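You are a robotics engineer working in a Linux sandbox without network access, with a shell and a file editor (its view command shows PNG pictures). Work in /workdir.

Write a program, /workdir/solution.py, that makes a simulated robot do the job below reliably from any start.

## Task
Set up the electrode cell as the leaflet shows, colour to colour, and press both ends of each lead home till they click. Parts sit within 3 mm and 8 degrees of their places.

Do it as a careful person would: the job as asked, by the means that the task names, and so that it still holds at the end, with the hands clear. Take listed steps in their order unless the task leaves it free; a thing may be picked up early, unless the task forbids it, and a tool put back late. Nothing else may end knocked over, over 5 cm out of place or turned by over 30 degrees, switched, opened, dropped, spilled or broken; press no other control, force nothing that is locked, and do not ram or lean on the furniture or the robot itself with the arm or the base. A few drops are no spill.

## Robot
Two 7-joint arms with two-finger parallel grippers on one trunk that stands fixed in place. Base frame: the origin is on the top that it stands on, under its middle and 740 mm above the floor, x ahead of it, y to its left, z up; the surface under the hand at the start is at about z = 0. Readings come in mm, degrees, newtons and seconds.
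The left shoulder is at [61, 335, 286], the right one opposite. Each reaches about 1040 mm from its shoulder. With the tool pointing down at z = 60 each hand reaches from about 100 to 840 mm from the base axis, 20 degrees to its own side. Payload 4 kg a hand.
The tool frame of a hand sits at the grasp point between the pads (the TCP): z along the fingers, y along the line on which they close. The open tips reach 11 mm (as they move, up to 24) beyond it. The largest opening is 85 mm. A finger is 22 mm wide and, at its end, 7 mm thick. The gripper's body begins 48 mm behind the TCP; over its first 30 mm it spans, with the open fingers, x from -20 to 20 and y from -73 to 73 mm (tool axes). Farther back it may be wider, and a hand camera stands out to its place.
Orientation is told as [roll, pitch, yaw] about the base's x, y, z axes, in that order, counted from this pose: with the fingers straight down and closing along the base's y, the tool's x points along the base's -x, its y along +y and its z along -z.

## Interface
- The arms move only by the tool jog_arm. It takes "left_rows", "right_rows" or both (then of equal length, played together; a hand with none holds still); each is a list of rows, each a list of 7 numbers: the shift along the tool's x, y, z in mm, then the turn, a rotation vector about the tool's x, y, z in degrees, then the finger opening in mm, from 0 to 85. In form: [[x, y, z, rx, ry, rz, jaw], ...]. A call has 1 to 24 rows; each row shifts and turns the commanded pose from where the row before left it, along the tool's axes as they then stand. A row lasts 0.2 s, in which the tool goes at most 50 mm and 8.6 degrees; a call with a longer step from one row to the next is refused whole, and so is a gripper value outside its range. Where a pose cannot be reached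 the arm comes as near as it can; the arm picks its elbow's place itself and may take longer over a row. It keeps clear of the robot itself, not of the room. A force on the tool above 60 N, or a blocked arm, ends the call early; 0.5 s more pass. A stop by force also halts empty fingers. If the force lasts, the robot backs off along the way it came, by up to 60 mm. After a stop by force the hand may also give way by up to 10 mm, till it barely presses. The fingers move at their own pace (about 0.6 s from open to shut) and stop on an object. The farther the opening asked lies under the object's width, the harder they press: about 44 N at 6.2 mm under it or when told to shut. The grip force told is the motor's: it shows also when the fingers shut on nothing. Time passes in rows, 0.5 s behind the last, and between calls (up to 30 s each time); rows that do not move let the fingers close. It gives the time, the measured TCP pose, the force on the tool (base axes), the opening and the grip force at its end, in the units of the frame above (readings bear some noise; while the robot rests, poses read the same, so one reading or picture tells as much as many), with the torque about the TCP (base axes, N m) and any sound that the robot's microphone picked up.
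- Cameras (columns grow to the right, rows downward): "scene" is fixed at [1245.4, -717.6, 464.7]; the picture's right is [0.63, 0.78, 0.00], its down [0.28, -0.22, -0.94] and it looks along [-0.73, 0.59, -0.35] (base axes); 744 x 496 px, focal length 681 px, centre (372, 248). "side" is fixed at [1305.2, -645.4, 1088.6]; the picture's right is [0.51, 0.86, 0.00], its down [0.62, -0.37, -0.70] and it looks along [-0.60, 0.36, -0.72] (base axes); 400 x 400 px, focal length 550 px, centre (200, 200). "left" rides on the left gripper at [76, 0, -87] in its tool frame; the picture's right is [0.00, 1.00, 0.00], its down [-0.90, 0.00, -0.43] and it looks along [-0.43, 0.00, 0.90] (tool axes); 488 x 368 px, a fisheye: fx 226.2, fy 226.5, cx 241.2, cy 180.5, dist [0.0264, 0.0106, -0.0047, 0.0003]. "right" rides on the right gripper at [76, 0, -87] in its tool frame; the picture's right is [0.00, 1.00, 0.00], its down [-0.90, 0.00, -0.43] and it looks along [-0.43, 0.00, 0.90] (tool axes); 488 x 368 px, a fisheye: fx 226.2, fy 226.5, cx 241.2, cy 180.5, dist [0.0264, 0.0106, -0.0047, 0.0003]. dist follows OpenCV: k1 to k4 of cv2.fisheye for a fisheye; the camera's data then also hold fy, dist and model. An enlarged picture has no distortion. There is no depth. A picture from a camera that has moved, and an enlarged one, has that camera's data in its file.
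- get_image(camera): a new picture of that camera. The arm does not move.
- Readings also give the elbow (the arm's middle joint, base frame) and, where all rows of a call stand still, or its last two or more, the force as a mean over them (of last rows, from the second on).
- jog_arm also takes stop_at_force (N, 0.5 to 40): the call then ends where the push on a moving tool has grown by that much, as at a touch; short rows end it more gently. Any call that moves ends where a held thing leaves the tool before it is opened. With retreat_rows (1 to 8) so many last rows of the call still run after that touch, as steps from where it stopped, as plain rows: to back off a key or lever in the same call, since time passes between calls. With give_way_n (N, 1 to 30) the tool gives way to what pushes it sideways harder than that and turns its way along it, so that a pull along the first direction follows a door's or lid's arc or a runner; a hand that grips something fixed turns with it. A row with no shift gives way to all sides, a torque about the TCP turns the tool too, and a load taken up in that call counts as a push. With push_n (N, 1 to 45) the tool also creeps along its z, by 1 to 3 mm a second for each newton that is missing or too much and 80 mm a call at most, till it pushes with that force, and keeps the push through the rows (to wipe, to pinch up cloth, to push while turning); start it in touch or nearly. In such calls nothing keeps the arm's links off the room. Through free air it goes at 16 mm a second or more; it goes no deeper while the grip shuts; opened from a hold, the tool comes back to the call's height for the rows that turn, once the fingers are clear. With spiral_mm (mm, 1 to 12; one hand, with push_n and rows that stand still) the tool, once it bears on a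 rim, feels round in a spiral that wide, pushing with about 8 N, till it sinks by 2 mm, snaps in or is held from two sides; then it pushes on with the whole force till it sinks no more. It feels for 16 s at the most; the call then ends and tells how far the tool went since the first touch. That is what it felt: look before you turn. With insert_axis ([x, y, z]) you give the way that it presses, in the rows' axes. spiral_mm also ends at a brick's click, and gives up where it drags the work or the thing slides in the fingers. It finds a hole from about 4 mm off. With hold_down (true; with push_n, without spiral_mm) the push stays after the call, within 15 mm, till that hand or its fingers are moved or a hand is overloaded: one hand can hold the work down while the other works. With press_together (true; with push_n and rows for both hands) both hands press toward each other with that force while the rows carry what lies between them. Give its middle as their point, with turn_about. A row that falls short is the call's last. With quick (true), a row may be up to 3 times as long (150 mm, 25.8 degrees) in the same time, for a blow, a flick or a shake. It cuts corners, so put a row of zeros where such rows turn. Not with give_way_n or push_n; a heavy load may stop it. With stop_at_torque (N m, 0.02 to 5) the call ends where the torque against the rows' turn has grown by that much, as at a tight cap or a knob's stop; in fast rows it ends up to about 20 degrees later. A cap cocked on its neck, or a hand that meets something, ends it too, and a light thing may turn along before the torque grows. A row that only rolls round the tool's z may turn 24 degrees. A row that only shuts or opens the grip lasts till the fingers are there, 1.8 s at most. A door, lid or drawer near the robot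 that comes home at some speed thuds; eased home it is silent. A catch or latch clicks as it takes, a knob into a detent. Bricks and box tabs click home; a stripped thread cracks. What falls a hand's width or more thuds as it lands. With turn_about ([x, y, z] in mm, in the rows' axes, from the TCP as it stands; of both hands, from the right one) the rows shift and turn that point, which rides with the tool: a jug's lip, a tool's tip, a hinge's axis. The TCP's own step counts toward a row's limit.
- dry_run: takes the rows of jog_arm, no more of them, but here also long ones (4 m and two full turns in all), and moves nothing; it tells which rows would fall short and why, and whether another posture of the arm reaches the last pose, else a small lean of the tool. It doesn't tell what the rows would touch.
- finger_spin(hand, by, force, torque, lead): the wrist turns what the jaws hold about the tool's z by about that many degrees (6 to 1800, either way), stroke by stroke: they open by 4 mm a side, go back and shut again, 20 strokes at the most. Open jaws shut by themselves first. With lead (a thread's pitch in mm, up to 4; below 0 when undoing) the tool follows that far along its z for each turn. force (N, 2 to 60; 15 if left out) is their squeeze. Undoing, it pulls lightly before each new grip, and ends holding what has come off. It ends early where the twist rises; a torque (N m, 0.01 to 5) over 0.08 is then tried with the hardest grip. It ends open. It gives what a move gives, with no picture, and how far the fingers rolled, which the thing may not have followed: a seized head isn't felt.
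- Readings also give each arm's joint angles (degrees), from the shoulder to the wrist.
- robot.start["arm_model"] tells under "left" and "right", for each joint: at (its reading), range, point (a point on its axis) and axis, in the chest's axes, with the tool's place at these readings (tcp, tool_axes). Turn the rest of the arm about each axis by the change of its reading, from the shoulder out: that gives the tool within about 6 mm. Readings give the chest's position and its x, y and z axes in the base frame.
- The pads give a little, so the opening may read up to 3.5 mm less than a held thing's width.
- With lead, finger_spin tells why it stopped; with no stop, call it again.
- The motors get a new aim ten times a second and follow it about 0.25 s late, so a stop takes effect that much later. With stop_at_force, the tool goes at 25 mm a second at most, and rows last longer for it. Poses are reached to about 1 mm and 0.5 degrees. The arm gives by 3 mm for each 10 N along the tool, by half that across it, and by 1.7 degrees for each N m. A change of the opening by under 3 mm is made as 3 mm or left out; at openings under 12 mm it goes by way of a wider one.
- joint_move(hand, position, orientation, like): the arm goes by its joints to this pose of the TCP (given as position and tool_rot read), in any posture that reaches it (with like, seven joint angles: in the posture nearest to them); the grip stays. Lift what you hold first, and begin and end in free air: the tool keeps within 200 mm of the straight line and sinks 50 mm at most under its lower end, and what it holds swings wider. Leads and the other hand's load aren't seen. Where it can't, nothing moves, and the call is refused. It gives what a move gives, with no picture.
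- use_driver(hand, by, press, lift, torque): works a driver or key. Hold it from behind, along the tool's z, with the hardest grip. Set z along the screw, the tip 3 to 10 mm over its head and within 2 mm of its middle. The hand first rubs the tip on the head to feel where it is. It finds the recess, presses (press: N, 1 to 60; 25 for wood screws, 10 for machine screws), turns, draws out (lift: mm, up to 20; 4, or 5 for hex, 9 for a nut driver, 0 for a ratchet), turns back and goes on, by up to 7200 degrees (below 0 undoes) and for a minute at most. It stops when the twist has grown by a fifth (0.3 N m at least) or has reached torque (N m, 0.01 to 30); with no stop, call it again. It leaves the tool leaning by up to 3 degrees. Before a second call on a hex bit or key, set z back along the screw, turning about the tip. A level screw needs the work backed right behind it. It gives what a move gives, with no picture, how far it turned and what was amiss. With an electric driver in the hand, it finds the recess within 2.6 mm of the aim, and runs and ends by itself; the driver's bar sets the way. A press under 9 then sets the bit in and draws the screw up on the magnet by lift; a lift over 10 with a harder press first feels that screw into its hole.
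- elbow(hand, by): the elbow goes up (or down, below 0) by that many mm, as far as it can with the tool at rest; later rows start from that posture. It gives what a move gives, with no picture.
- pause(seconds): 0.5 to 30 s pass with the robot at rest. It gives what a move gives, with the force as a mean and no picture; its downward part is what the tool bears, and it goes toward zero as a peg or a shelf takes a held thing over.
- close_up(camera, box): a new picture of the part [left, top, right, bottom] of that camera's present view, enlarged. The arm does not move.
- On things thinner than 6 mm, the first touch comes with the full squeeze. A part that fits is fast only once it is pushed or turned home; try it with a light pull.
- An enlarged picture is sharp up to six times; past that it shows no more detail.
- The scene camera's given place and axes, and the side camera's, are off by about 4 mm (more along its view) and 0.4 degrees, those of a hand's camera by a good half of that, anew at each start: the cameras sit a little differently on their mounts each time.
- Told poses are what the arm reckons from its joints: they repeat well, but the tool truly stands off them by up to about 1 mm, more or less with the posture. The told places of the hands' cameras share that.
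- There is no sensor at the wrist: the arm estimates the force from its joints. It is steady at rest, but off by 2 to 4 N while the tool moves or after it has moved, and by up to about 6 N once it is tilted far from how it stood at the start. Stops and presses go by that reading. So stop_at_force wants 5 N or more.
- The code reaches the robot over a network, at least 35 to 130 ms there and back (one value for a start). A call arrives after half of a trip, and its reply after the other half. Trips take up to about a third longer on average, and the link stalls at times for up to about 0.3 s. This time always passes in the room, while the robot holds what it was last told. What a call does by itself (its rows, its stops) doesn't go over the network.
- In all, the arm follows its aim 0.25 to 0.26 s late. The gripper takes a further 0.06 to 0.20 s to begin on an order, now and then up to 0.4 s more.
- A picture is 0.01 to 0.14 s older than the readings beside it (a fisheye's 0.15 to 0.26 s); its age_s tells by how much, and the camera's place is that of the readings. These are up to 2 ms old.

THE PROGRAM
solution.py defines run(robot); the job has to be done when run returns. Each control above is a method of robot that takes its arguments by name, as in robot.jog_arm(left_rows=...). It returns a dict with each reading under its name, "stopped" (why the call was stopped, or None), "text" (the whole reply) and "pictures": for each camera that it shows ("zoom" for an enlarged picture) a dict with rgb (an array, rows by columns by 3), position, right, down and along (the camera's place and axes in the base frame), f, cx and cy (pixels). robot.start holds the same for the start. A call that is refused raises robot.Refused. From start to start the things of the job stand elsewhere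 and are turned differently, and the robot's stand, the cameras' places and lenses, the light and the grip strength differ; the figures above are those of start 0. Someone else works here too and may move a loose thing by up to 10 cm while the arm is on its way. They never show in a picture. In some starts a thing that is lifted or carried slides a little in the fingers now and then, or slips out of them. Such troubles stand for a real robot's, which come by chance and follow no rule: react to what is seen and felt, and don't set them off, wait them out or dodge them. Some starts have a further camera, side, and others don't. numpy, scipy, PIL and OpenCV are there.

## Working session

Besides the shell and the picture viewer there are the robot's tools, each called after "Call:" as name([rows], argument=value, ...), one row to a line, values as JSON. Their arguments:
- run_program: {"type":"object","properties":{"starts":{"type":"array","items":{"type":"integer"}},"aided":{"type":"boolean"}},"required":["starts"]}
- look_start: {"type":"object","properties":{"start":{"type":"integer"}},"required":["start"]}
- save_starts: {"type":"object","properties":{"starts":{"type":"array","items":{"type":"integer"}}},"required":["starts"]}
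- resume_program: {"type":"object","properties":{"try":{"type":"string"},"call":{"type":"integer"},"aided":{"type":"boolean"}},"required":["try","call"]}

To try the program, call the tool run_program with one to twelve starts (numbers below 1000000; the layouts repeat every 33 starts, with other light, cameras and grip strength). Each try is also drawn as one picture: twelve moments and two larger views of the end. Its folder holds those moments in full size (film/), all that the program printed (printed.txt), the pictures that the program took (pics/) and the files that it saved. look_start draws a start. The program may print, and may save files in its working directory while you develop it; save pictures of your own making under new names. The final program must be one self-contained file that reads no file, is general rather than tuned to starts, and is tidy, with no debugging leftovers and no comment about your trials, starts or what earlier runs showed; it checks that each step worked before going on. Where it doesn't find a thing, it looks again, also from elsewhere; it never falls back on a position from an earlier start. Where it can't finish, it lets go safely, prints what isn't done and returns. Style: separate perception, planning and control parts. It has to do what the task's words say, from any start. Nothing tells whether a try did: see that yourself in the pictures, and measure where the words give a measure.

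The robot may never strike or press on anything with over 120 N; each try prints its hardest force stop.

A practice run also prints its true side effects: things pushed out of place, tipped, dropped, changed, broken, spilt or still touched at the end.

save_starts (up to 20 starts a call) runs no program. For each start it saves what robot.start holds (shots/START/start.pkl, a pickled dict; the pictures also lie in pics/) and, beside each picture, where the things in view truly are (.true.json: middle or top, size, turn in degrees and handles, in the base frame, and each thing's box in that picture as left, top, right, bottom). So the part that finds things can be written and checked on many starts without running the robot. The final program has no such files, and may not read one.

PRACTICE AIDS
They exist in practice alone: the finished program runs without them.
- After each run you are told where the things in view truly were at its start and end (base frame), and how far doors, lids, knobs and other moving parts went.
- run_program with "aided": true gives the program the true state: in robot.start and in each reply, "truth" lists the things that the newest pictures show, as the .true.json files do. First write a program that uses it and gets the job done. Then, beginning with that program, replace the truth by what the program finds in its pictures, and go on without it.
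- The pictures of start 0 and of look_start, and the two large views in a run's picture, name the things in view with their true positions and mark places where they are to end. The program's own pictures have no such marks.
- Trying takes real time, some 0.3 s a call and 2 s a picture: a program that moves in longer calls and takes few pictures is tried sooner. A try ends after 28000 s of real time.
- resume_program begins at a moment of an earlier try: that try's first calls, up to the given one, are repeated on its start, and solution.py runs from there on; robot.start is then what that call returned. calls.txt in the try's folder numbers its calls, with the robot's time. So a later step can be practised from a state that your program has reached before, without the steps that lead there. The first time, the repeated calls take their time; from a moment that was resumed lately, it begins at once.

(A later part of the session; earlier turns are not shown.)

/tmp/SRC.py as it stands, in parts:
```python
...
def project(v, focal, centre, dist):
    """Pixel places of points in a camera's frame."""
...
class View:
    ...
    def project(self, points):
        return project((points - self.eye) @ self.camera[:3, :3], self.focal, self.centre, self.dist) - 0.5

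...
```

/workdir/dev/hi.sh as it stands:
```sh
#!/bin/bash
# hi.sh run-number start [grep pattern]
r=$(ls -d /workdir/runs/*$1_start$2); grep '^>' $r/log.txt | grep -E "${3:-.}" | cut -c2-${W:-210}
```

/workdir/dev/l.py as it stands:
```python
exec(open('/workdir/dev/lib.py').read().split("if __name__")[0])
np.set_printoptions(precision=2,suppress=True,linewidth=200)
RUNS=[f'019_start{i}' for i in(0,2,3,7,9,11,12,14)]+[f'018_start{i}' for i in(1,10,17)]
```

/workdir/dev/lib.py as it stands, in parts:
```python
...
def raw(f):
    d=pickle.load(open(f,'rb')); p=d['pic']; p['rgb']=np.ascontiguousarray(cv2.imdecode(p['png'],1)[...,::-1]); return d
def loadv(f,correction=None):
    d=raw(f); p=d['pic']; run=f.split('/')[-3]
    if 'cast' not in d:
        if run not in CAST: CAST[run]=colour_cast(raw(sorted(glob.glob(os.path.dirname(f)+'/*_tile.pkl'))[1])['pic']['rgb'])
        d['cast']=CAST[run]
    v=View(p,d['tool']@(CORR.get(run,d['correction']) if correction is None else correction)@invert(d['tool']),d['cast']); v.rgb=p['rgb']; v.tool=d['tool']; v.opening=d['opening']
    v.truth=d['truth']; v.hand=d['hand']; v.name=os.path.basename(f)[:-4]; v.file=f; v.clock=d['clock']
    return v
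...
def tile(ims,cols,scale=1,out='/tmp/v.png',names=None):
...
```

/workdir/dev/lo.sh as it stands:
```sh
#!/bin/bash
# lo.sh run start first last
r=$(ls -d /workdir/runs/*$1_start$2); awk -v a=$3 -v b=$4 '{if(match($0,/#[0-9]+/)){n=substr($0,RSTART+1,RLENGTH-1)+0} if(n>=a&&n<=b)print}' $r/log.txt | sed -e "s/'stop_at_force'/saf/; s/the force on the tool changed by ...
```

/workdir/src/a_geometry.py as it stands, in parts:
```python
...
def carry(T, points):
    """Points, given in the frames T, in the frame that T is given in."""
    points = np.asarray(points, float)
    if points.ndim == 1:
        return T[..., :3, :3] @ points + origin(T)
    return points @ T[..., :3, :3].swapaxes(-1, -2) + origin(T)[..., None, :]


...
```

View /workdir/runs/025_start11/film.png

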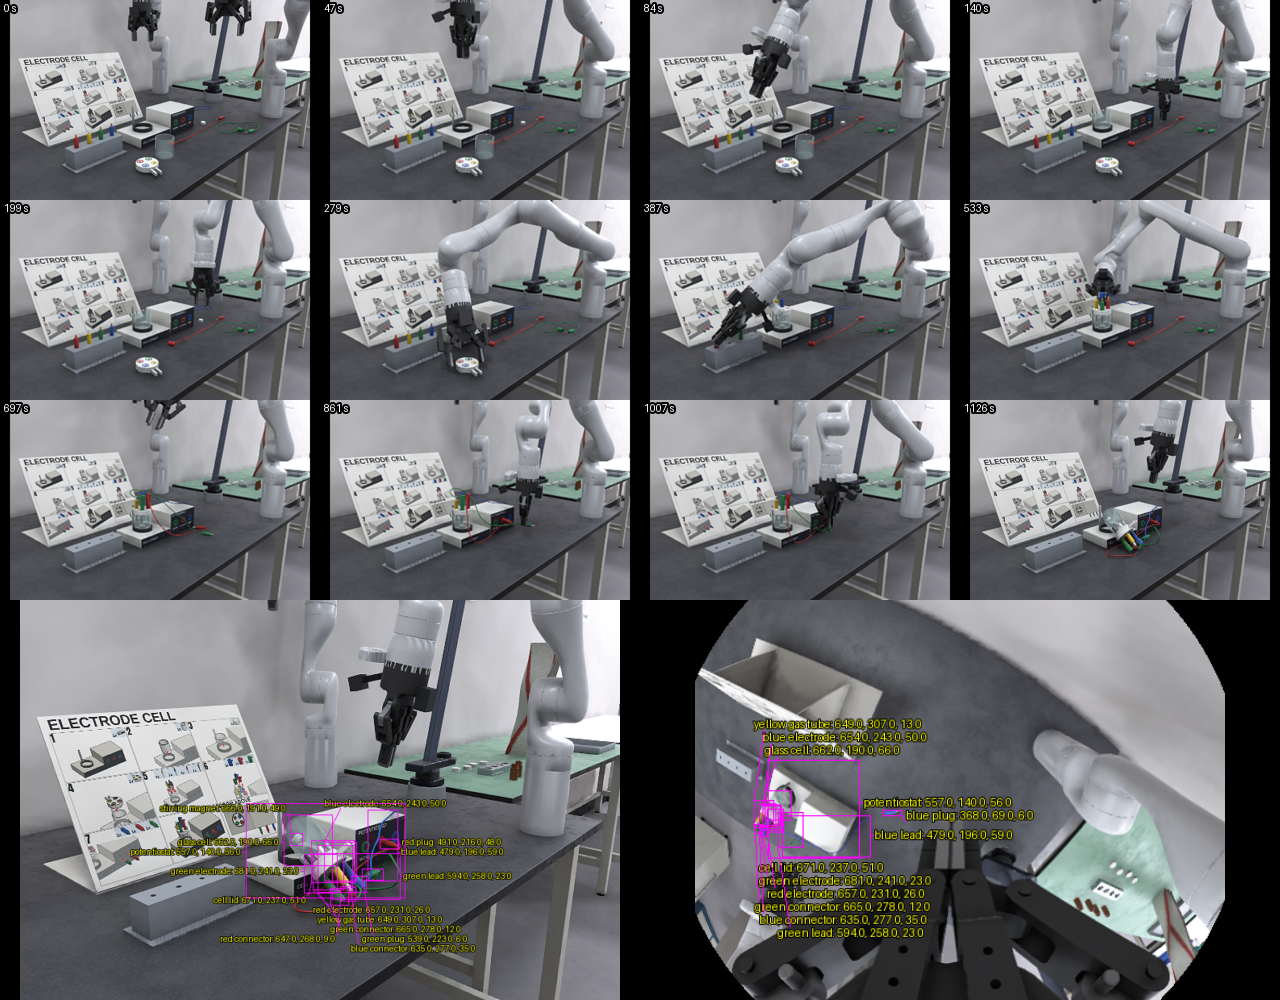

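```bash
cd /workdir; cat > /tmp/t.py <<'EOF'
exec(open('/workdir/dev/l.py').read())
ims=[]
for f in glob.glob('/workdir/runs/025_start11/v/*0545*')+glob.glob('/workdir/runs/024_start11/v/*0430*'):
    v=loadv(f); P=raw(f)['poses']['potentiostat']
    for x in (28,70):
        u,w=np.meshgrid(np.arange(-15,15,.1),np.arange(15,-15,-.1)); px=np.float32(v.project(carry(P,np.stack([x+u,-60.5+0*u,48+w],-1).reshape(-1,3))).reshape(300,300,2))
        ims.append((np.clip(cv2.remap(v.rgb,px[...,0],px[...,1],cv2.INTER_CUBIC)/255*1.6,0,1)**.8))
for t in('0564','0566','0628','0659','0697'):
    for f in glob.glob(f'/workdir/runs/025_start11/v/v{t}*'): ims.append(cv2.resize(loadv(f).rgb,(300,300)))
tile(ims,5)
EOF
python3 /tmp/t.py; W=160 dev/lo.sh 025 11 561 578;  W=160 dev/lo.sh 025 11 635 639
```

```text
  #561 t760.4 l2 [419.7, 212.5, 61.5] [0, -1, 134] F [0.6, -0.1, -1.4] o 11.9  
> #561 take red plug  
  #562 t763.7 l14 [499.7, 236.8, 69.9] [-2, 0, 90] F [-1.6, 0.6, 0.2] o 11.9  
>      share 0.60
>  #564 in_hand red plug = [12.1 -0.  21.8]z[-1.0, -0.0, -0.0]y96.3 0.60 
>      share 0.18
>  #566 refine potentiostat = False [570.4 118.   -0.1]z[0.0, -0.0, 1.0]y179.5  true#561 [570, 118, 56] y180 t0 
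  #567 t767.6 r1 [299.8, -270.2, 499.6] [0, 0, -30] F [-0.3, 0.6, 1.4] o 0.0  
  #568 t773.4 r24 [469.8, -44.4, 287.3] [-20, -7, 162] F [-1.8, 0.0, 2.2] o 0.0  
  #569 t776.3 r12 [540.2, 50.0, 135.1] [0, -30, 90] F [-0.7, 1.2, 2.2] o 0.0  
  #570 t779.7 r15 [540.6, 63.8, 111.7] [0, -30, 90] F [-1.7, -1.1, 2.6] o 0.0 {saf: 6.0} ["STOP 14 (right hand): the force on the tool changed by as much as was
  #571 t780.6 r2 [541.5, 65.6, 111.7] [0, -30, 90] F [-6.1, -8.2, 17.7] o 0.0 {'push_n': 25, 'hold_down': True} 
>  #571 hold_down   
  #572 t781.6 l2 [499.4, 228.4, 69.0] [-2, 0, 90] F [-0.8, 1.9, -0.7] o 11.9 {saf: 6.0} 
  #573 t782.5 l2 [500.0, 222.0, 70.3] [-2, 0, 90] F [-1.4, 1.9, 0.4] o 11.9 {saf: 6.0} 
>     line_up miss [-0.3  0.   0.7] 0.2deg lag [ 1.1 -0.3  0. ]
  #574 t784.8 l11 [500.1, 211.2, 68.8] [-2, 0, 90] F [-1.0, -3.0, -1.8] o 11.9 {saf: 6.0} ["STOP 9 (left hand): the force on the tool changed by as much as was 
  #575 t802.2 l2 [499.7, 206.7, 66.0] [-4, 0, 90] F [0.8, 7.9, 8.1] o 11.6 {'push_n': 8, 'spiral_mm': 4, 'insert_axis': [1.0, -0.0, 0.01]} ['the left tool went 
>     seek from 6.2 to 1.6 [-0.4 -4.5 -2.8]
  #576 t802.9 l1 [499.8, 206.6, 66.0] [-4, 0, 90] F [-0.2, 8.9, 7.9] o 11.6  
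  #577 t803.6 l1 [499.8, 206.6, 66.0] [-4, 0, 90] F [0.0, 10.9, 8.0] o 11.6  
  #578 t804.4 l1 [499.7, 206.5, 66.0] [-4, 0, 90] F [0.5, 10.6, 6.1] o 11.6  
  #635 t881.1 l2 [541.7, 229.9, 67.9] [1, 1, -90] F [-0.6, -1.3, 0.7] o 11.9 {saf: 6.0} 
  #636 t882.0 l2 [543.8, 221.7, 68.0] [1, 0, -91] F [-2.4, 0.2, -0.6] o 11.9 {saf: 6.0} 
>     line_up miss [ 0.3 -0.  -0.4] 0.3deg lag [ 1.5 -0.4  1.3]
  #637 t883.9 l11 [543.9, 216.8, 68.9] [1, 1, -90] F [-1.0, 1.1, -1.8] o 11.9 {saf: 6.0} ["STOP 7 (left hand): the force on the tool changed by as much as was a
  #638 t901.0 l2 [544.3, 210.7, 65.2] [1, 1, -90] F [-4.2, 7.4, -1.7] o 11.6 {'push_n': 8, 'spiral_mm': 4, 'insert_axis': [-1.0, -0.0, -0.02]} ['the left tool w
>     seek from 11.2 to 5.1 [ 0.4 -6.1 -3.7]
  #639 t901.8 l1 [544.3, 210.6, 65.3] [1, 1, -90] F [-4.4, 8.5, -2.5] o 11.6  
```

View /tmp/v.png

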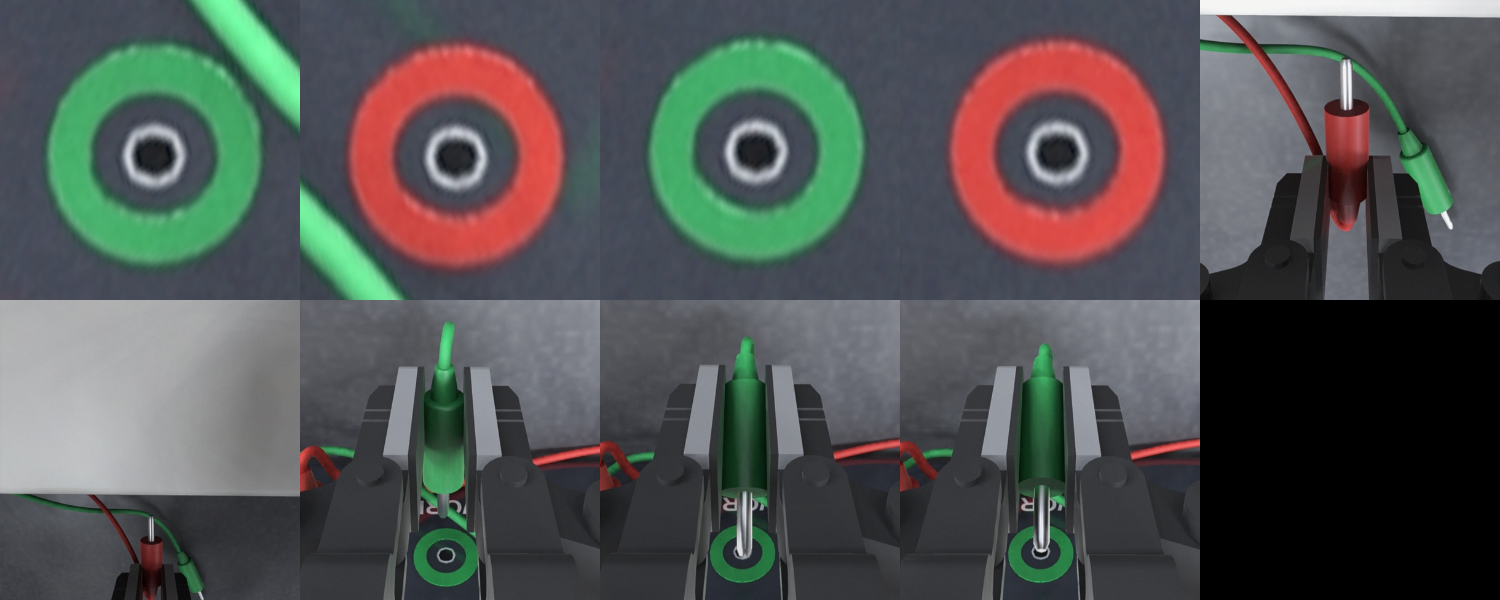

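```bash
cd /workdir; W=190 dev/lo.sh 025 11 797 806 | cut -c1-200; python3 dev/ov.py 4 0.7 025_11:0784,0788,0794,0798 025_12:refine-red-conn;  W=190 dev/hi.sh 025 12 | grep -A250 'install green electrode' | grep -E 'TROUBLE|press|seek|plan_|False|route' | cut -c1-170 | head -40
```

```text
>   #798 refine green plug = True [498.2 206.2   8.7]z[0.64, -0.74, 0.2]y-41.5 d[0.3 0.  0. ] true#798 [495, 208, 9] y29 t74 
  #799 t1116.0 l5 [495.5, 217.3, 65.7] [0, 11, 100] F [-1.2, -1.3, 1.4] o 35.7 {saf: 6.0} 
  #800 t1117.3 l4 [496.2, 215.6, 50.7] [0, 11, 100] F [-1.6, 0.1, 0.6] o 35.7 {saf: 6.0} 
>     line_up miss [-0.3  0.  -0. ] 0.3deg lag [0.9 1.2 0.3]
  #801 t1119.7 l9 [497.0, 211.7, 31.4] [0, 11, 100] F [-1.3, -0.6, -0.2] o 35.7 {saf: 6.0} 
  #802 t1120.8 l1 [497.6, 212.2, 31.7] [0, 11, 100] F [1.9, 0.1, -0.9] o 11.9  
  #803 t1121.8 l2 [497.4, 212.3, 38.0] [0, 11, 101] F [4.7, 1.9, -6.7] o 11.9  
  #804 t1122.7 l2 [496.7, 211.9, 59.8] [0, 11, 100] F [4.0, -0.8, -12.4] o 11.9  
>  #804 take green plug  
  #805 t1125.1 l13 [496.3, 213.2, 77.7] [1, 11, 101] F [2.4, 3.6, -9.5] o 11.6 {saf: 10} ["STOP 7 (left hand): the force on the tool changed by as much as was asked; the commanded pose now l
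>     no route left [496.7 211.9  77.7] [581.2 318.3  64. ]
>  #805 put_down green plug TROUBLE the hand finds no way true#805 [496, 207, 52] y12 t94
> #805 fetch green plug TROUBLE the hand finds no way true#805 [496, 207, 52] y12 t94
  #806 t1126.3 l12 [496.5, 212.7, 212.0] [0, 11, 101] F [0.1, 0.3, 0.6] o 3.7  ['heard: thud', 'STOP 5 (left hand): the held thing left the tool; the commanded pose is now the measured one']
> #806 put_down green plug TROUBLE the arm was stopped on its way true#806 [539, 223, 6] y83 t90
>#806 install green plug TROUBLE the arm was stopped on its way true#806 [539, 223, 6] y83 t90
> EXC         ~^^^^^^^^
  File "solution.py", line 1750, in install
    self.worker.put_down(name, self.worker.source)
    ~~~~~~~~~~~~~~~~~~~~^^^^^^^^^^^^^^^^^^^^^^^^^^
  File "solution.py", line 1840, in g
    try: r=f(*a,**k)
           ~^^^^^^^^
  File "solution.py", line 1588, in put_down
    self.travel([shifted(tool, (lift + 10) * Z), tool], plan.place_posture)
    ~~~~~~~~~~~^^^^^^^^^^^^^^^^^^^^^^^^^^^^^^^^^^^^^^^^^^^^^^^^^^^^^^^^^^^^
  File "solution.py", line 1528, in travel
    if not self.hand.travel(self.scene.obstacles(), stations, posture, self.scene.cruise()):
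           ~~~~~~~~~~~~~~~~^^^^^^^^^^^^^^^^^^^^^^^^^^^^^^^^^^^^^^^^^^^^^^^^^^^^^^^^^^^^^^^^
  File "solution.py", line 1891, in tv
    r=_tv(self,world,stations,posture,cruise)
  File "solution.py", line 1253, in travel
    raise Trouble("the arm was stopped on its way")
<run_path>.Trouble: the arm was stopped on its way

> end cpu 59 clock 1126.3
 #222 plan_install green electrode = Plan(2.5 tilt 0 G[ 0.   0.  21.5] to [ 442.2 -133.3  122.9]z[0.0, -0.01, 1.0]y-9.8) 
 #245 insert green electrode = False 
 #266 plan_install blue connector = Plan(7.9 tilt -90 G[-10.   19.7   9.5] to [ 469.3 -106.1  147.2]z[0.0, 0.0, 1.0]y155.0) 
 #266 plan_fetch blue connector = Plan(4.8 tilt 90 G[ -5.6  18.4 -10.5] to [ 640.7 -313.     7.5]z[0.07, -1.0, 0.01]y3.7) 
 #290 plan_install blue connector = Plan(8.8 tilt -60 G[ 6.8 20.1 -2.2] to [ 469.3 -106.1  147.2]z[0.0, 0.0, 1.0]y-160.0) 
 #290 plan_fetch blue connector = Plan(7.4 tilt 90 G[  6.1  18.1 -10.5] to [ 640.7 -313.     7.5]z[0.07, -1.0, 0.01]y3.9) 
  #306 refine blue electrode = False [ 469.3 -106.1  122.7]z[0.0, 0.0, 1.0]y-0.0  true#306 [469, -105, 106] y-57 t0 
     seek from 7.5 to 4.4 [-0.3 -0.1 -3.1]
     press True 4.4:8/3 4.3:9/3 4.2:11/3 0.9:8/3!
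 #339 plan_install green connector = Plan(5.5 tilt 90 G[ 13.5  13.4 -10.5] to [ 442.5 -133.4  147.5]z[0.01, 0.0, 1.0]y-150.0) 
     seek from 8.5 to 8.1 [ 0.5  0.  -0.4]
 #363 insert green connector TROUBLE the green connector doesn't go in true#363 [439, -134, 172] y163 t0
     seek from 7.4 to 7.1 [ 0.4 -0.3 -0.3]
     press False 7.1:10/2 7.1:10/1 7.0:12/2 6.9:14/3 6.8:16/3 6.7:18/2 6.6:19/2 6.2:22/3 4.4:21/2 3.5:20/2 1.8:19/2 0.8:18/2 -1.0:16/2 -2.9:14/3 -3.0:16/3 -3.0:16/3 -3.3:
 #395 insert green connector = False 
 #406 check green connector = False [ 442.9 -134.   142.1]z[-0.0, -0.01, 1.0]y-150.0  true#406 [423, -109, 248] y67 t36 
 #409 inspect green connector = False [ 442.9 -134.   142.1]z[-0.0, -0.01, 1.0]y-150.0  true#409 [424, -132, 236] y42 t24 
 #418 plan_install green connector = Plan(6.1 tilt -90 G[  9.7  19.8 -10.5] to [ 441.9 -132.8  147.5]z[0.01, 0.0, 1.0]y-165.0) 
     seek from 10.2 to 10.0 [ 0.1  0.2 -0.2]
 #438 insert green connector TROUBLE the green connector doesn't go in true#438 [439, -135, 169] y178 t1
     press True 6.5:-0/1 6.1:1/1 6.0:5/2 6.0:5/2 6.1:6/3 5.7:8/3 5.1:10/3 4.9:10/3 1.1:4/4!
 #480 inspect red connector = False 
 #486 inspect red connector = False 
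 #510 inspect red connector = False 
 #516 inspect red connector = False 
 #534 inspect red connector = False 
 #540 inspect red connector = False 
 #562 inspect red connector = False 
 #568 inspect red connector = False 
 #590 inspect red connector = False 
 #596 inspect red connector = False 
 #621 inspect red connector = False 
 #627 inspect red connector = False 
 #649 inspect red connector = False 
 #655 inspect red connector = False 
 #680 inspect red connector = False 
 #686 plan_install red connector = Plan(7.2 tilt 60 G[-19.3   9.   -0.2] to [ 469.3 -133.5  147. ]z[0.01, -0.02, 1.0]y155.0) 
 #686 plan_fetch red connector = Plan(6.3 tilt 75 G[-19.    8.9  -4.9] to [ 520.5 -268.5    7.5]z[0.95, -0.31, 0.02]y69.3) 
 #696 take red connector TROUBLE the fingers don't get round the red connector true#696 [517, -273, 7] y72 t90
 #702 inspect red connector = False [ 516.  -276.3    6.8]z[0.95, -0.31, 0.02]y69.1  true#702 [517, -273, 7] y72 t90 
```

View /tmp/v.png

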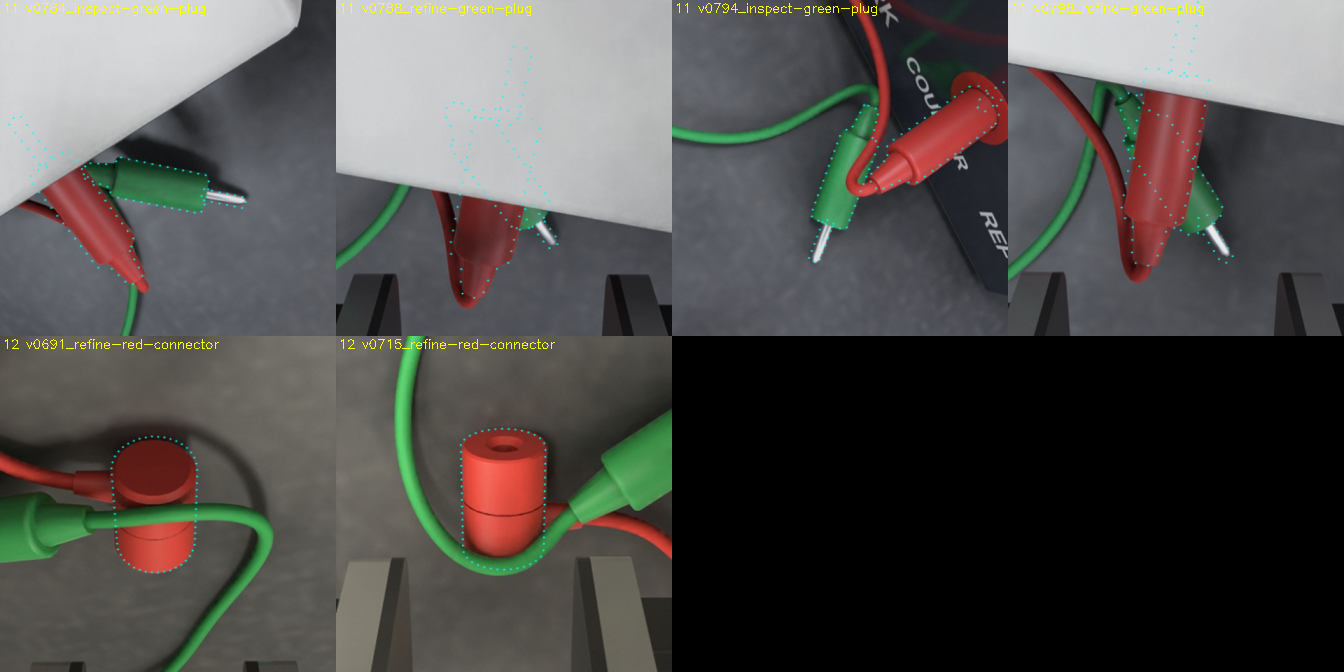

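```bash
cd /workdir; wc -l src/*.py dev/*.py; cat src/a_geometry.py src/b_view.py
```

```text
   185 src/a_geometry.py
   207 src/b_view.py
   223 src/c_things.py
   220 src/d_motion.py
   262 src/e_plan.py
   179 src/f_hand.py
   200 src/g_observer.py
   180 src/h_worker.py
   125 src/i_job.py
    69 dev/base.py
   120 dev/dbg.py
    21 dev/e1.py
    25 dev/e10.py
    24 dev/e2.py
    20 dev/e3.py
    30 dev/e4.py
    14 dev/e5.py
    35 dev/e6.py
    26 dev/e7.py
    26 dev/e8.py
    24 dev/e9.py
     4 dev/ed.py
    29 dev/grid.py
    32 dev/kin.py
     3 dev/l.py
    37 dev/lib.py
    20 dev/ov.py
    45 dev/s1.py
    14 dev/sheet.py
    15 dev/t1.py
    15 dev/t10.py
    13 dev/t11.py
    13 dev/t12.py
     8 dev/t13.py
    57 dev/t2.py
    25 dev/t3.py
     8 dev/t4.py
    22 dev/t5.py
    10 dev/t6.py
    22 dev/t7.py
    39 dev/t8.py
    18 dev/t9.py
    12 dev/tab.py
  2676 total
"""Set up the electrode cell as its leaflet shows.

The glass goes into the ring, the magnet into the glass, the lid on top with its fork round the
rod, the gas tube and the electrodes into the holes of their colours, the connectors onto the
electrodes and the plugs into their sockets.

The file has five parts: geometry, perception, planning, control and the job itself.
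Lengths are in mm, angles in degrees (joint angles in radians), poses are 4 x 4 matrices.
"""
import re
from contextlib import contextmanager, nullcontext
from typing import NamedTuple

import cv2
import numpy as np
from scipy import ndimage
from scipy.spatial.transform import Rotation

# ======================================================================================
# Geometry
# ======================================================================================

X, Y, Z = np.eye(3)
DOWN = np.diag([-1.0, 1.0, -1.0])       # the tool's axes at roll = pitch = yaw = 0


class Trouble(Exception):
    """A step didn't work out; it may be tried again."""


def norm(v):
    return np.linalg.norm(v, axis=-1)


def dot(a, b):
    return (a * b).sum(-1, keepdims=True)


def unit(v):
    v = np.asarray(v, float)
    return v / np.maximum(norm(v), 1e-9)[..., None]


def angle(a, b):
    return np.degrees(np.arccos(np.clip(dot(unit(a), unit(b))[..., 0], -1, 1)))


def heading(degrees, elevation=0.0):
    a, e = np.broadcast_arrays(np.radians(degrees), np.radians(elevation))
    return np.stack([np.cos(a) * np.cos(e), np.sin(a) * np.cos(e), np.sin(e)], -1)


def grid(*values):
    """All combinations of the values, as one flat array for each."""
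    return [g.ravel() for g in np.meshgrid(*[np.asarray(v, float) for v in values], indexing="ij")]


def turn(axis, degrees):
    """Rotation matrices about a unit axis."""
    k = np.cross(np.eye(3), np.asarray(axis, float)[..., None, :])
    a = np.radians(degrees)[..., None, None]
    return np.eye(3) + np.sin(a) * k + (1 - np.cos(a)) * (k @ k)


def rotvec(R):
    return Rotation.from_matrix(R.reshape(-1, 3, 3)).as_rotvec(degrees=True).reshape(R.shape[:-1])


def frame(z, x):
    """The rotation with this z axis and an x axis as near as can be to the given one."""
    z = unit(z)
    x = unit(x - z * dot(np.asarray(x, float), z))
    return np.stack(np.broadcast_arrays(x, np.cross(z, x), z), -1)


def pose(p=(0, 0, 0), R=np.eye(3)):
    p = np.asarray(p, float)
    T = np.zeros(np.broadcast_shapes(p.shape[:-1], R.shape[:-2]) + (4, 4))
    T[..., :3, :3], T[..., :3, 3], T[..., 3, 3] = R, p, 1
    return T


def spin(axis, degrees):
    return pose(R=turn(axis, degrees))


def origin(T):
    return T[..., :3, 3]


def axis(T, i):
    return T[..., :3, i]


def shifted(T, by):
    return pose(origin(T) + by, T[..., :3, :3])


def invert(T):
    R = T[..., :3, :3].swapaxes(-1, -2)
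    return pose(-(R @ T[..., :3, 3:])[..., 0], R)


def carry(T, points):
    """Points, given in the frames T, in the frame that T is given in."""
    points = np.asarray(points, float)
    if points.ndim == 1:
        return T[..., :3, :3] @ points + origin(T)
    return points @ T[..., :3, :3].swapaxes(-1, -2) + origin(T)[..., None, :]


def gap(A, B):
    """Distance and angle between two poses."""
    D = invert(A) @ B
    return norm(origin(D)), norm(rotvec(D[..., :3, :3]))


def straight(A, B, step=45.0, twist=7.5):
    """Poses on the straight way from A (left out) to B."""
    distance, degrees = gap(A, B)
    count = int(max(1, np.ceil(distance / step), np.ceil(degrees / twist)))
    s = np.arange(1, count + 1) / count
    v = rotvec(A[:3, :3].T @ B[:3, :3])
    return pose(origin(A) + s[:, None] * (origin(B) - origin(A)), A[:3, :3] @ turn(unit(v), s * degrees))


def box(xs, ys, zs):
    low, high = np.array([xs, ys, zs], float).T
    return pose((low + high) / 2), (high - low) / 2, False


def post(a, b, radius):
    a, b = np.array(a, float), np.array(b, float)
    return pose((a + b) / 2, frame(b - a, [0.3, 0.5, 0.1])), np.array([radius, radius, norm(b - a) / 2]), True


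def placed(T, solids):
    return [(T @ P, half, is_round) for P, half, is_round in solids]


class Obstacles:
    """The table top and a list of solids: (pose, half sizes, whether it is a cylinder about z)."""

    def __init__(self, solids, floor=0.0):
        self.solids, self.floor = solids, floor

    def distance(self, points, within=130.0):
        flat = points.reshape(-1, 3)
        distance = flat[:, 2] - self.floor
        x, y, z = np.ascontiguousarray(flat.T)
        for T, half, is_round in self.solids:
            (cx, cy, cz), (ex, ey, ez) = origin(T), abs(T[:3, :3]) @ half + within
            near = np.flatnonzero((abs(x - cx) < ex) & (abs(y - cy) < ey) & (abs(z - cz) < ez))
            local = abs((flat[near] - origin(T)) @ T[:3, :3])
            if is_round:
                a = b = np.hypot(local[:, 0], local[:, 1]) - half[0]
            else:
                a, b = local[:, 0] - half[0], local[:, 1] - half[1]
            c = local[:, 2] - half[2]
            outside = np.maximum(a, 0) ** 2 + np.maximum(c, 0) ** 2 + (0 if is_round else np.maximum(b, 0) ** 2)
            inside = np.minimum(np.maximum(np.maximum(a, b), c), 0)
            distance[near] = np.minimum(distance[near], np.sqrt(outside) + inside)
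        return distance.reshape(points.shape[:-1])

    def clearance(self, centres, radii):
        return (self.distance(centres, np.max(radii) + 40) - radii).min(-1)

    def room(self, tools, spheres):
        """How far the hand keeps from everything at these poses."""
        return self.clearance(carry(tools, spheres[0]), spheres[1])

    def in_sight(self, eyes, target, spare=18.0):
        """Whether nothing stands between the eyes and a target, its near surroundings aside."""
        reach = norm(eyes - target)[..., None, None]
        steps = spare + np.linspace(0, 1, 24)[:, None] ** 1.5 * (reach - spare)
        return self.clearance(target + unit(eyes - target)[..., None, :] * steps, 7.0) > 0


def tip_reach(opening):
    """How far the fingertips lie beyond the TCP: they swing on links as they close."""
    return np.sqrt(57.5 ** 2 - (opening / 2 - 5.7) ** 2) - 33.0


# The hand camera in the tool frame; its axes are the picture's right, its down and the view.
CAMERA = pose([76, 0, -87], frame([-0.431, 0, 0.902], Y))


# ======================================================================================
# Perception
# ======================================================================================

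HUES = {"red": 2, "green": 133, "blue": -139, "yellow": 50}
# What the inside of an outline is like against its outside: a view's layer, and a gain.
LOOKS = {"light": (0, 4.0), "dark": (0, -4.0), "pale": (0, 12.0), "dim": (0, -12.0),
         **{colour: (i + 1, 3.0) for i, colour in enumerate(HUES)}}


def project(v, focal, centre, dist):
    """Pixel places of points in a camera's frame."""
    if dist is None:
        return centre + focal * v[..., :2] / np.maximum(v[..., 2:], 1e-3)
    r = np.maximum(np.hypot(v[..., :1], v[..., 1:2]), 1e-9)
    t = np.arctan2(r, v[..., 2:])
    return centre + focal * v[..., :2] / r * t * np.polyval([*dist[::-1], 1], t * t)


def colour_cast(rgb):
    """The colour of grey, which most of the room is."""
    pixels = rgb[::3, ::3].reshape(-1, 3).astype(np.float32)
    pixels = pixels[(pixels.min(1) > 30) & (pixels.max(1) < 245)]
    return np.median(pixels / pixels.mean(1, keepdims=True), 0)


class View:
    """A picture with its camera, split into layers: brightness, and how much of each colour."""

    def __init__(self, picture, correction, cast):
        self.camera = correction @ pose(picture["position"], frame(picture["along"], picture["right"]))
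        self.eye = origin(self.camera)
        self.focal = np.array([picture["f"], picture.get("fy", picture["f"])])
        self.centre = np.array([picture["cx"], picture["cy"]])
        self.dist = picture.get("dist") if picture.get("model") == "fisheye" else None
        self.size = np.array(picture["rgb"].shape[1::-1])
        r, g, b = cv2.split(cv2.GaussianBlur(picture["rgb"].astype(np.float32) / np.float32(cast), (0, 0), 0.7))
        bright = np.maximum(np.maximum(r, g), b) + 10
        u, v = (r - (g + b) / 2) / bright, (g - b) * 0.866 / bright
        layers = [(r + g + b) / 3]
        for hue in HUES.values():
            c, s, _ = np.float32(heading(hue))
            layers.append(np.clip((u * c + v * s - 1.3 * abs(v * c - u * s) - 0.08) / 0.3, 0, 1))
        self.layers = np.array(layers)

    def project(self, points):
        return project((points - self.eye) @ self.camera[:3, :3], self.focal, self.centre, self.dist) - 0.5

    def shows(self, points, margin=2):
        pixels = self.project(points)
        return ((pixels > margin) & (pixels < self.size - 1 - margin)).all(-1)

    def sample(self, layer, points):
        pixels = self.project(points)
        places = np.broadcast_arrays(layer, pixels[..., 1], pixels[..., 0])
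        return ndimage.map_coordinates(self.layers, places, order=1, mode="nearest")


# ---- Models: lists of convex parts, each given by its corners and its looks ----

def disc(centre, radius, normal=Z):
    R = frame(normal, [0.3, 0.5, 0.1])
    return centre + radius * heading(np.arange(0, 360, 10 if radius > 10 else 20)) @ R.T


def rod(a, b, radius, end_radius=None):
    a, b = np.array(a, float), np.array(b, float)
    return np.r_[disc(a, radius, b - a), disc(b, end_radius or radius, b - a)]


def block(xs, ys, zs):
    return np.stack(grid(xs, ys, zs), -1)


def outline(model, eye, count):
    """About so many points on a model's outlines: places, outward directions and looks."""
    R = frame(model[0][0].mean(0) - eye, [0.3, 0.5, 0.1])
    loops = []
    for corners, _ in model:
        v = (corners - eye) @ R
        flat = v[:, :2] / v[:, 2:]
        order = cv2.convexHull(np.float32(flat * 1000), returnPoints=False).ravel()
        order = np.r_[order, order[0]]
        loops.append((corners[order], flat[order], np.r_[0, np.cumsum(norm(np.diff(flat[order], axis=0)))]))
    step = sum(length[-1] for _, _, length in loops) / count
    places, tangents, parts = [], [], []
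    for i, (corners, _, length) in enumerate(loops):
        s = np.arange(step / 2, length[-1], step)
        k = np.searchsorted(length, s) - 1
        side = corners[k + 1] - corners[k]
        places.append(corners[k] + side * ((s - length[k]) / (length[k + 1] - length[k]))[:, None])
        tangents.append(side)
        parts.append(np.full(len(s), i))
    places, tangents, parts = map(np.concatenate, (places, tangents, parts))
    looks = np.array([LOOKS[name] for _, name in model])[parts]
    v = (places - eye) @ R
    keep = np.ones(len(places), bool)
    for i, (_, flat, _) in enumerate(loops):              # parts that look alike merge
        alike = np.flatnonzero((looks == LOOKS[model[i][1]]).all(1) & (parts != i))
        side, off = unit(np.diff(flat, axis=0)), (v[alike, :2] / v[alike, 2:])[:, None] - flat[:-1]
        keep[alike] &= (side[:, 0] * off[..., 1] - side[:, 1] * off[..., 0] < -0.002).any(1)
    return places[keep], unit(np.cross(tangents, places - eye))[keep], looks[keep]


def find_edges(view, places, outward, looks, reach):
    """How far outward of each place its edge lies in the picture, and how clear it is (0 to 1)."""
    pixel = norm(places - view.eye) / view.focal[0]
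    step = np.maximum(reach / 6, 0.9 * pixel)
    s = np.arange(-8, 9) * step[:, None]
    values = view.sample(looks[:, :1], places[:, None] + s[..., None] * outward[:, None])
    inner, outer = values[:, :-2], values[:, 2:]
    drop = (inner - outer) * looks[:, 1:]
    contrast = np.tanh(drop / np.where(looks[:, :1] == 0, (inner + outer) / 2 + 15, 1))[:, 1:-1]
    before, at, after = drop[:, :-2], drop[:, 1:-1], drop[:, 2:]
    contrast = np.where((at >= before) & (at > after), np.maximum(contrast, 0), 0)
    best = (np.arange(len(places)), (contrast * np.exp(-(np.arange(-6, 7) / 6) ** 2)).argmax(1))
    fine = (after - before)[best] / np.maximum(2 * (2 * at - before - after)[best], 1e-6)
    return s[:, 2:-2][best] + np.clip(fine, -0.5, 0.5) * step, contrast[best], pixel


def fit(model, views, guess, spread, reaches, axes=np.eye(3), count=160):
    """Move a model from a guess onto its edges in the views. Gives the pose and the share of the
    outline that the views bear out.

    The spread tells how far off the guess may be, along and about the axes. The edges are sought
    within each of the reaches in turn.
    """
    spread = np.array(spread) * np.r_[1, 1, 1, np.radians([1, 1, 1])]
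    T, moved, share = guess, np.zeros(6), 0.0
    for reach in reaches:
        rows = []
        for view in views:
            places, outward, looks = outline(model, carry(invert(T), view.eye), count)
            places, outward = carry(T, places), outward @ T[:3, :3].T
            seen = view.shows(places)
            places, outward = places[seen], outward[seen]
            rows.append(np.column_stack([outward @ axes, np.cross(places - origin(T), outward) @ axes,
                                         *find_edges(view, places, outward, looks[seen], reach)]))
        rows = np.concatenate(rows)
        J, (off, clear, pixel) = rows[:, :6] * spread, rows[:, 6:].T
        width, change = np.maximum(reach / 3, pixel), np.zeros(6)
        for _ in range(4):
            weight = clear / (1 + ((off - J @ change) / width) ** 2) ** 2 / (3 * width) ** 2
            change = np.linalg.solve(J.T * weight @ J + np.eye(6), J.T * weight @ off - moved)
        moved += change
        shift, twist = (change * spread).reshape(2, 3) @ axes.T
        T = pose(origin(T) + shift, turn(unit(twist), np.degrees(norm(twist))) @ T[:3, :3])
        share = (clear * np.exp(-((off - J @ change) / (1.5 * width)) ** 2)).sum() / max(len(rows), 0.6 * count)
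    return T, share


def best_fit(model, views, guesses, spread, reach, axes=np.eye(3)):
    """The best fit from several guesses, whose outlines may be up to the reach off."""
    pixel = min(norm(origin(guesses[0]) - view.eye) / view.focal[0] for view in views)
    reaches = np.geomspace(reach, max(2 * pixel, 1.2), 8)
    if len(guesses) > 3:
        shares = [fit(model, views, T, spread, reaches[:3], axes, 80)[1] for T in guesses]
        guesses = [guesses[i] for i in np.argsort(shares)[::-1][:max(3, len(guesses) // 6)]]
    return max((fit(model, views, T, spread, reaches, axes) for T in guesses), key=lambda found: found[1])


def calibrate(series, height):
    """From where a hand's camera is told to be to where it is, in the tool frame.

    Each series holds tool poses that differ only in their roll, and where one mark of known height
    was seen from each. Through a camera that is put right, the mark stays in its place.
    """
    count = 6 + 3 * len(series)
    rows = [np.c_[np.diag([0.4] * 3 + [230.0] * 3), np.zeros((6, count - 5))]]
    for i, sightings in enumerate(series):
        mark = np.eye(count)[6 + 3 * i:9 + 3 * i]
        rows.append(1.4 * np.r_[mark[2], height])
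        for tool, seen in sightings:
            R, ray = tool[:3, :3], seen - origin(tool @ CAMERA)
            change = np.c_[R, np.cross(R.T, ray).T, np.zeros((3, count - 6))]
            rows.append((7 * np.eye(3) - 6 * np.outer(unit(ray), unit(ray))) @ np.c_[change - mark, -seen])
    rows = np.vstack(rows)
    shift, twist = np.linalg.lstsq(rows[:, :-1], rows[:, -1], rcond=None)[0][:6].reshape(2, 3)
    return pose(origin(CAMERA) + shift, turn(unit(twist), np.degrees(norm(twist)))) @ pose(-origin(CAMERA))


def spots(view, look, height, radius, inner, area):
    """Places at this height that look like a disc or a ring, as (strength, place)."""
    cell = max(1.5, (radius - inner) / 6)
    xs, ys = (np.arange(low, high, cell) for low, high in area)
    places = np.stack(np.broadcast_arrays(xs[:, None], ys, height), -1)
    layer, gain = LOOKS[look]
    x, y = np.moveaxis(np.float32(view.project(places)), -1, 0)
    values = cv2.remap(view.layers[layer], x, y, cv2.INTER_LINEAR, borderMode=cv2.BORDER_REPLICATE)
    count = int((1.4 * radius + 6) / cell)
    r = np.hypot(*np.ogrid[-count:count + 1, -count:count + 1]) * cell
    inside = (r < radius) & (r >= inner)
    if layer > 0:
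        kernel = np.exp(-(r / radius) ** 2)
        kernel /= kernel.sum()
    else:
        around = ~inside & (r < count * cell) & (r > inner / 1.4)
        kernel = inside / inside.sum() - around / around.sum()
        values = np.log(values + 15) * np.float32(np.sign(gain))
        if inner:
            values = np.tanh(abs(gain) * ndimage.white_tophat(values, int(2.5 * (radius - inner) / cell)))
    strength = cv2.filter2D(values, -1, np.float32(kernel))
    strength *= (x > 0) & (y > 0) & (x < view.size[0]) & (y < view.size[1])
    peaks = (strength == ndimage.maximum_filter(strength, 2 * int((radius + 8) / cell) + 1)) & (strength > 0.1)
    return list(zip(strength[peaks], places[peaks]))
```

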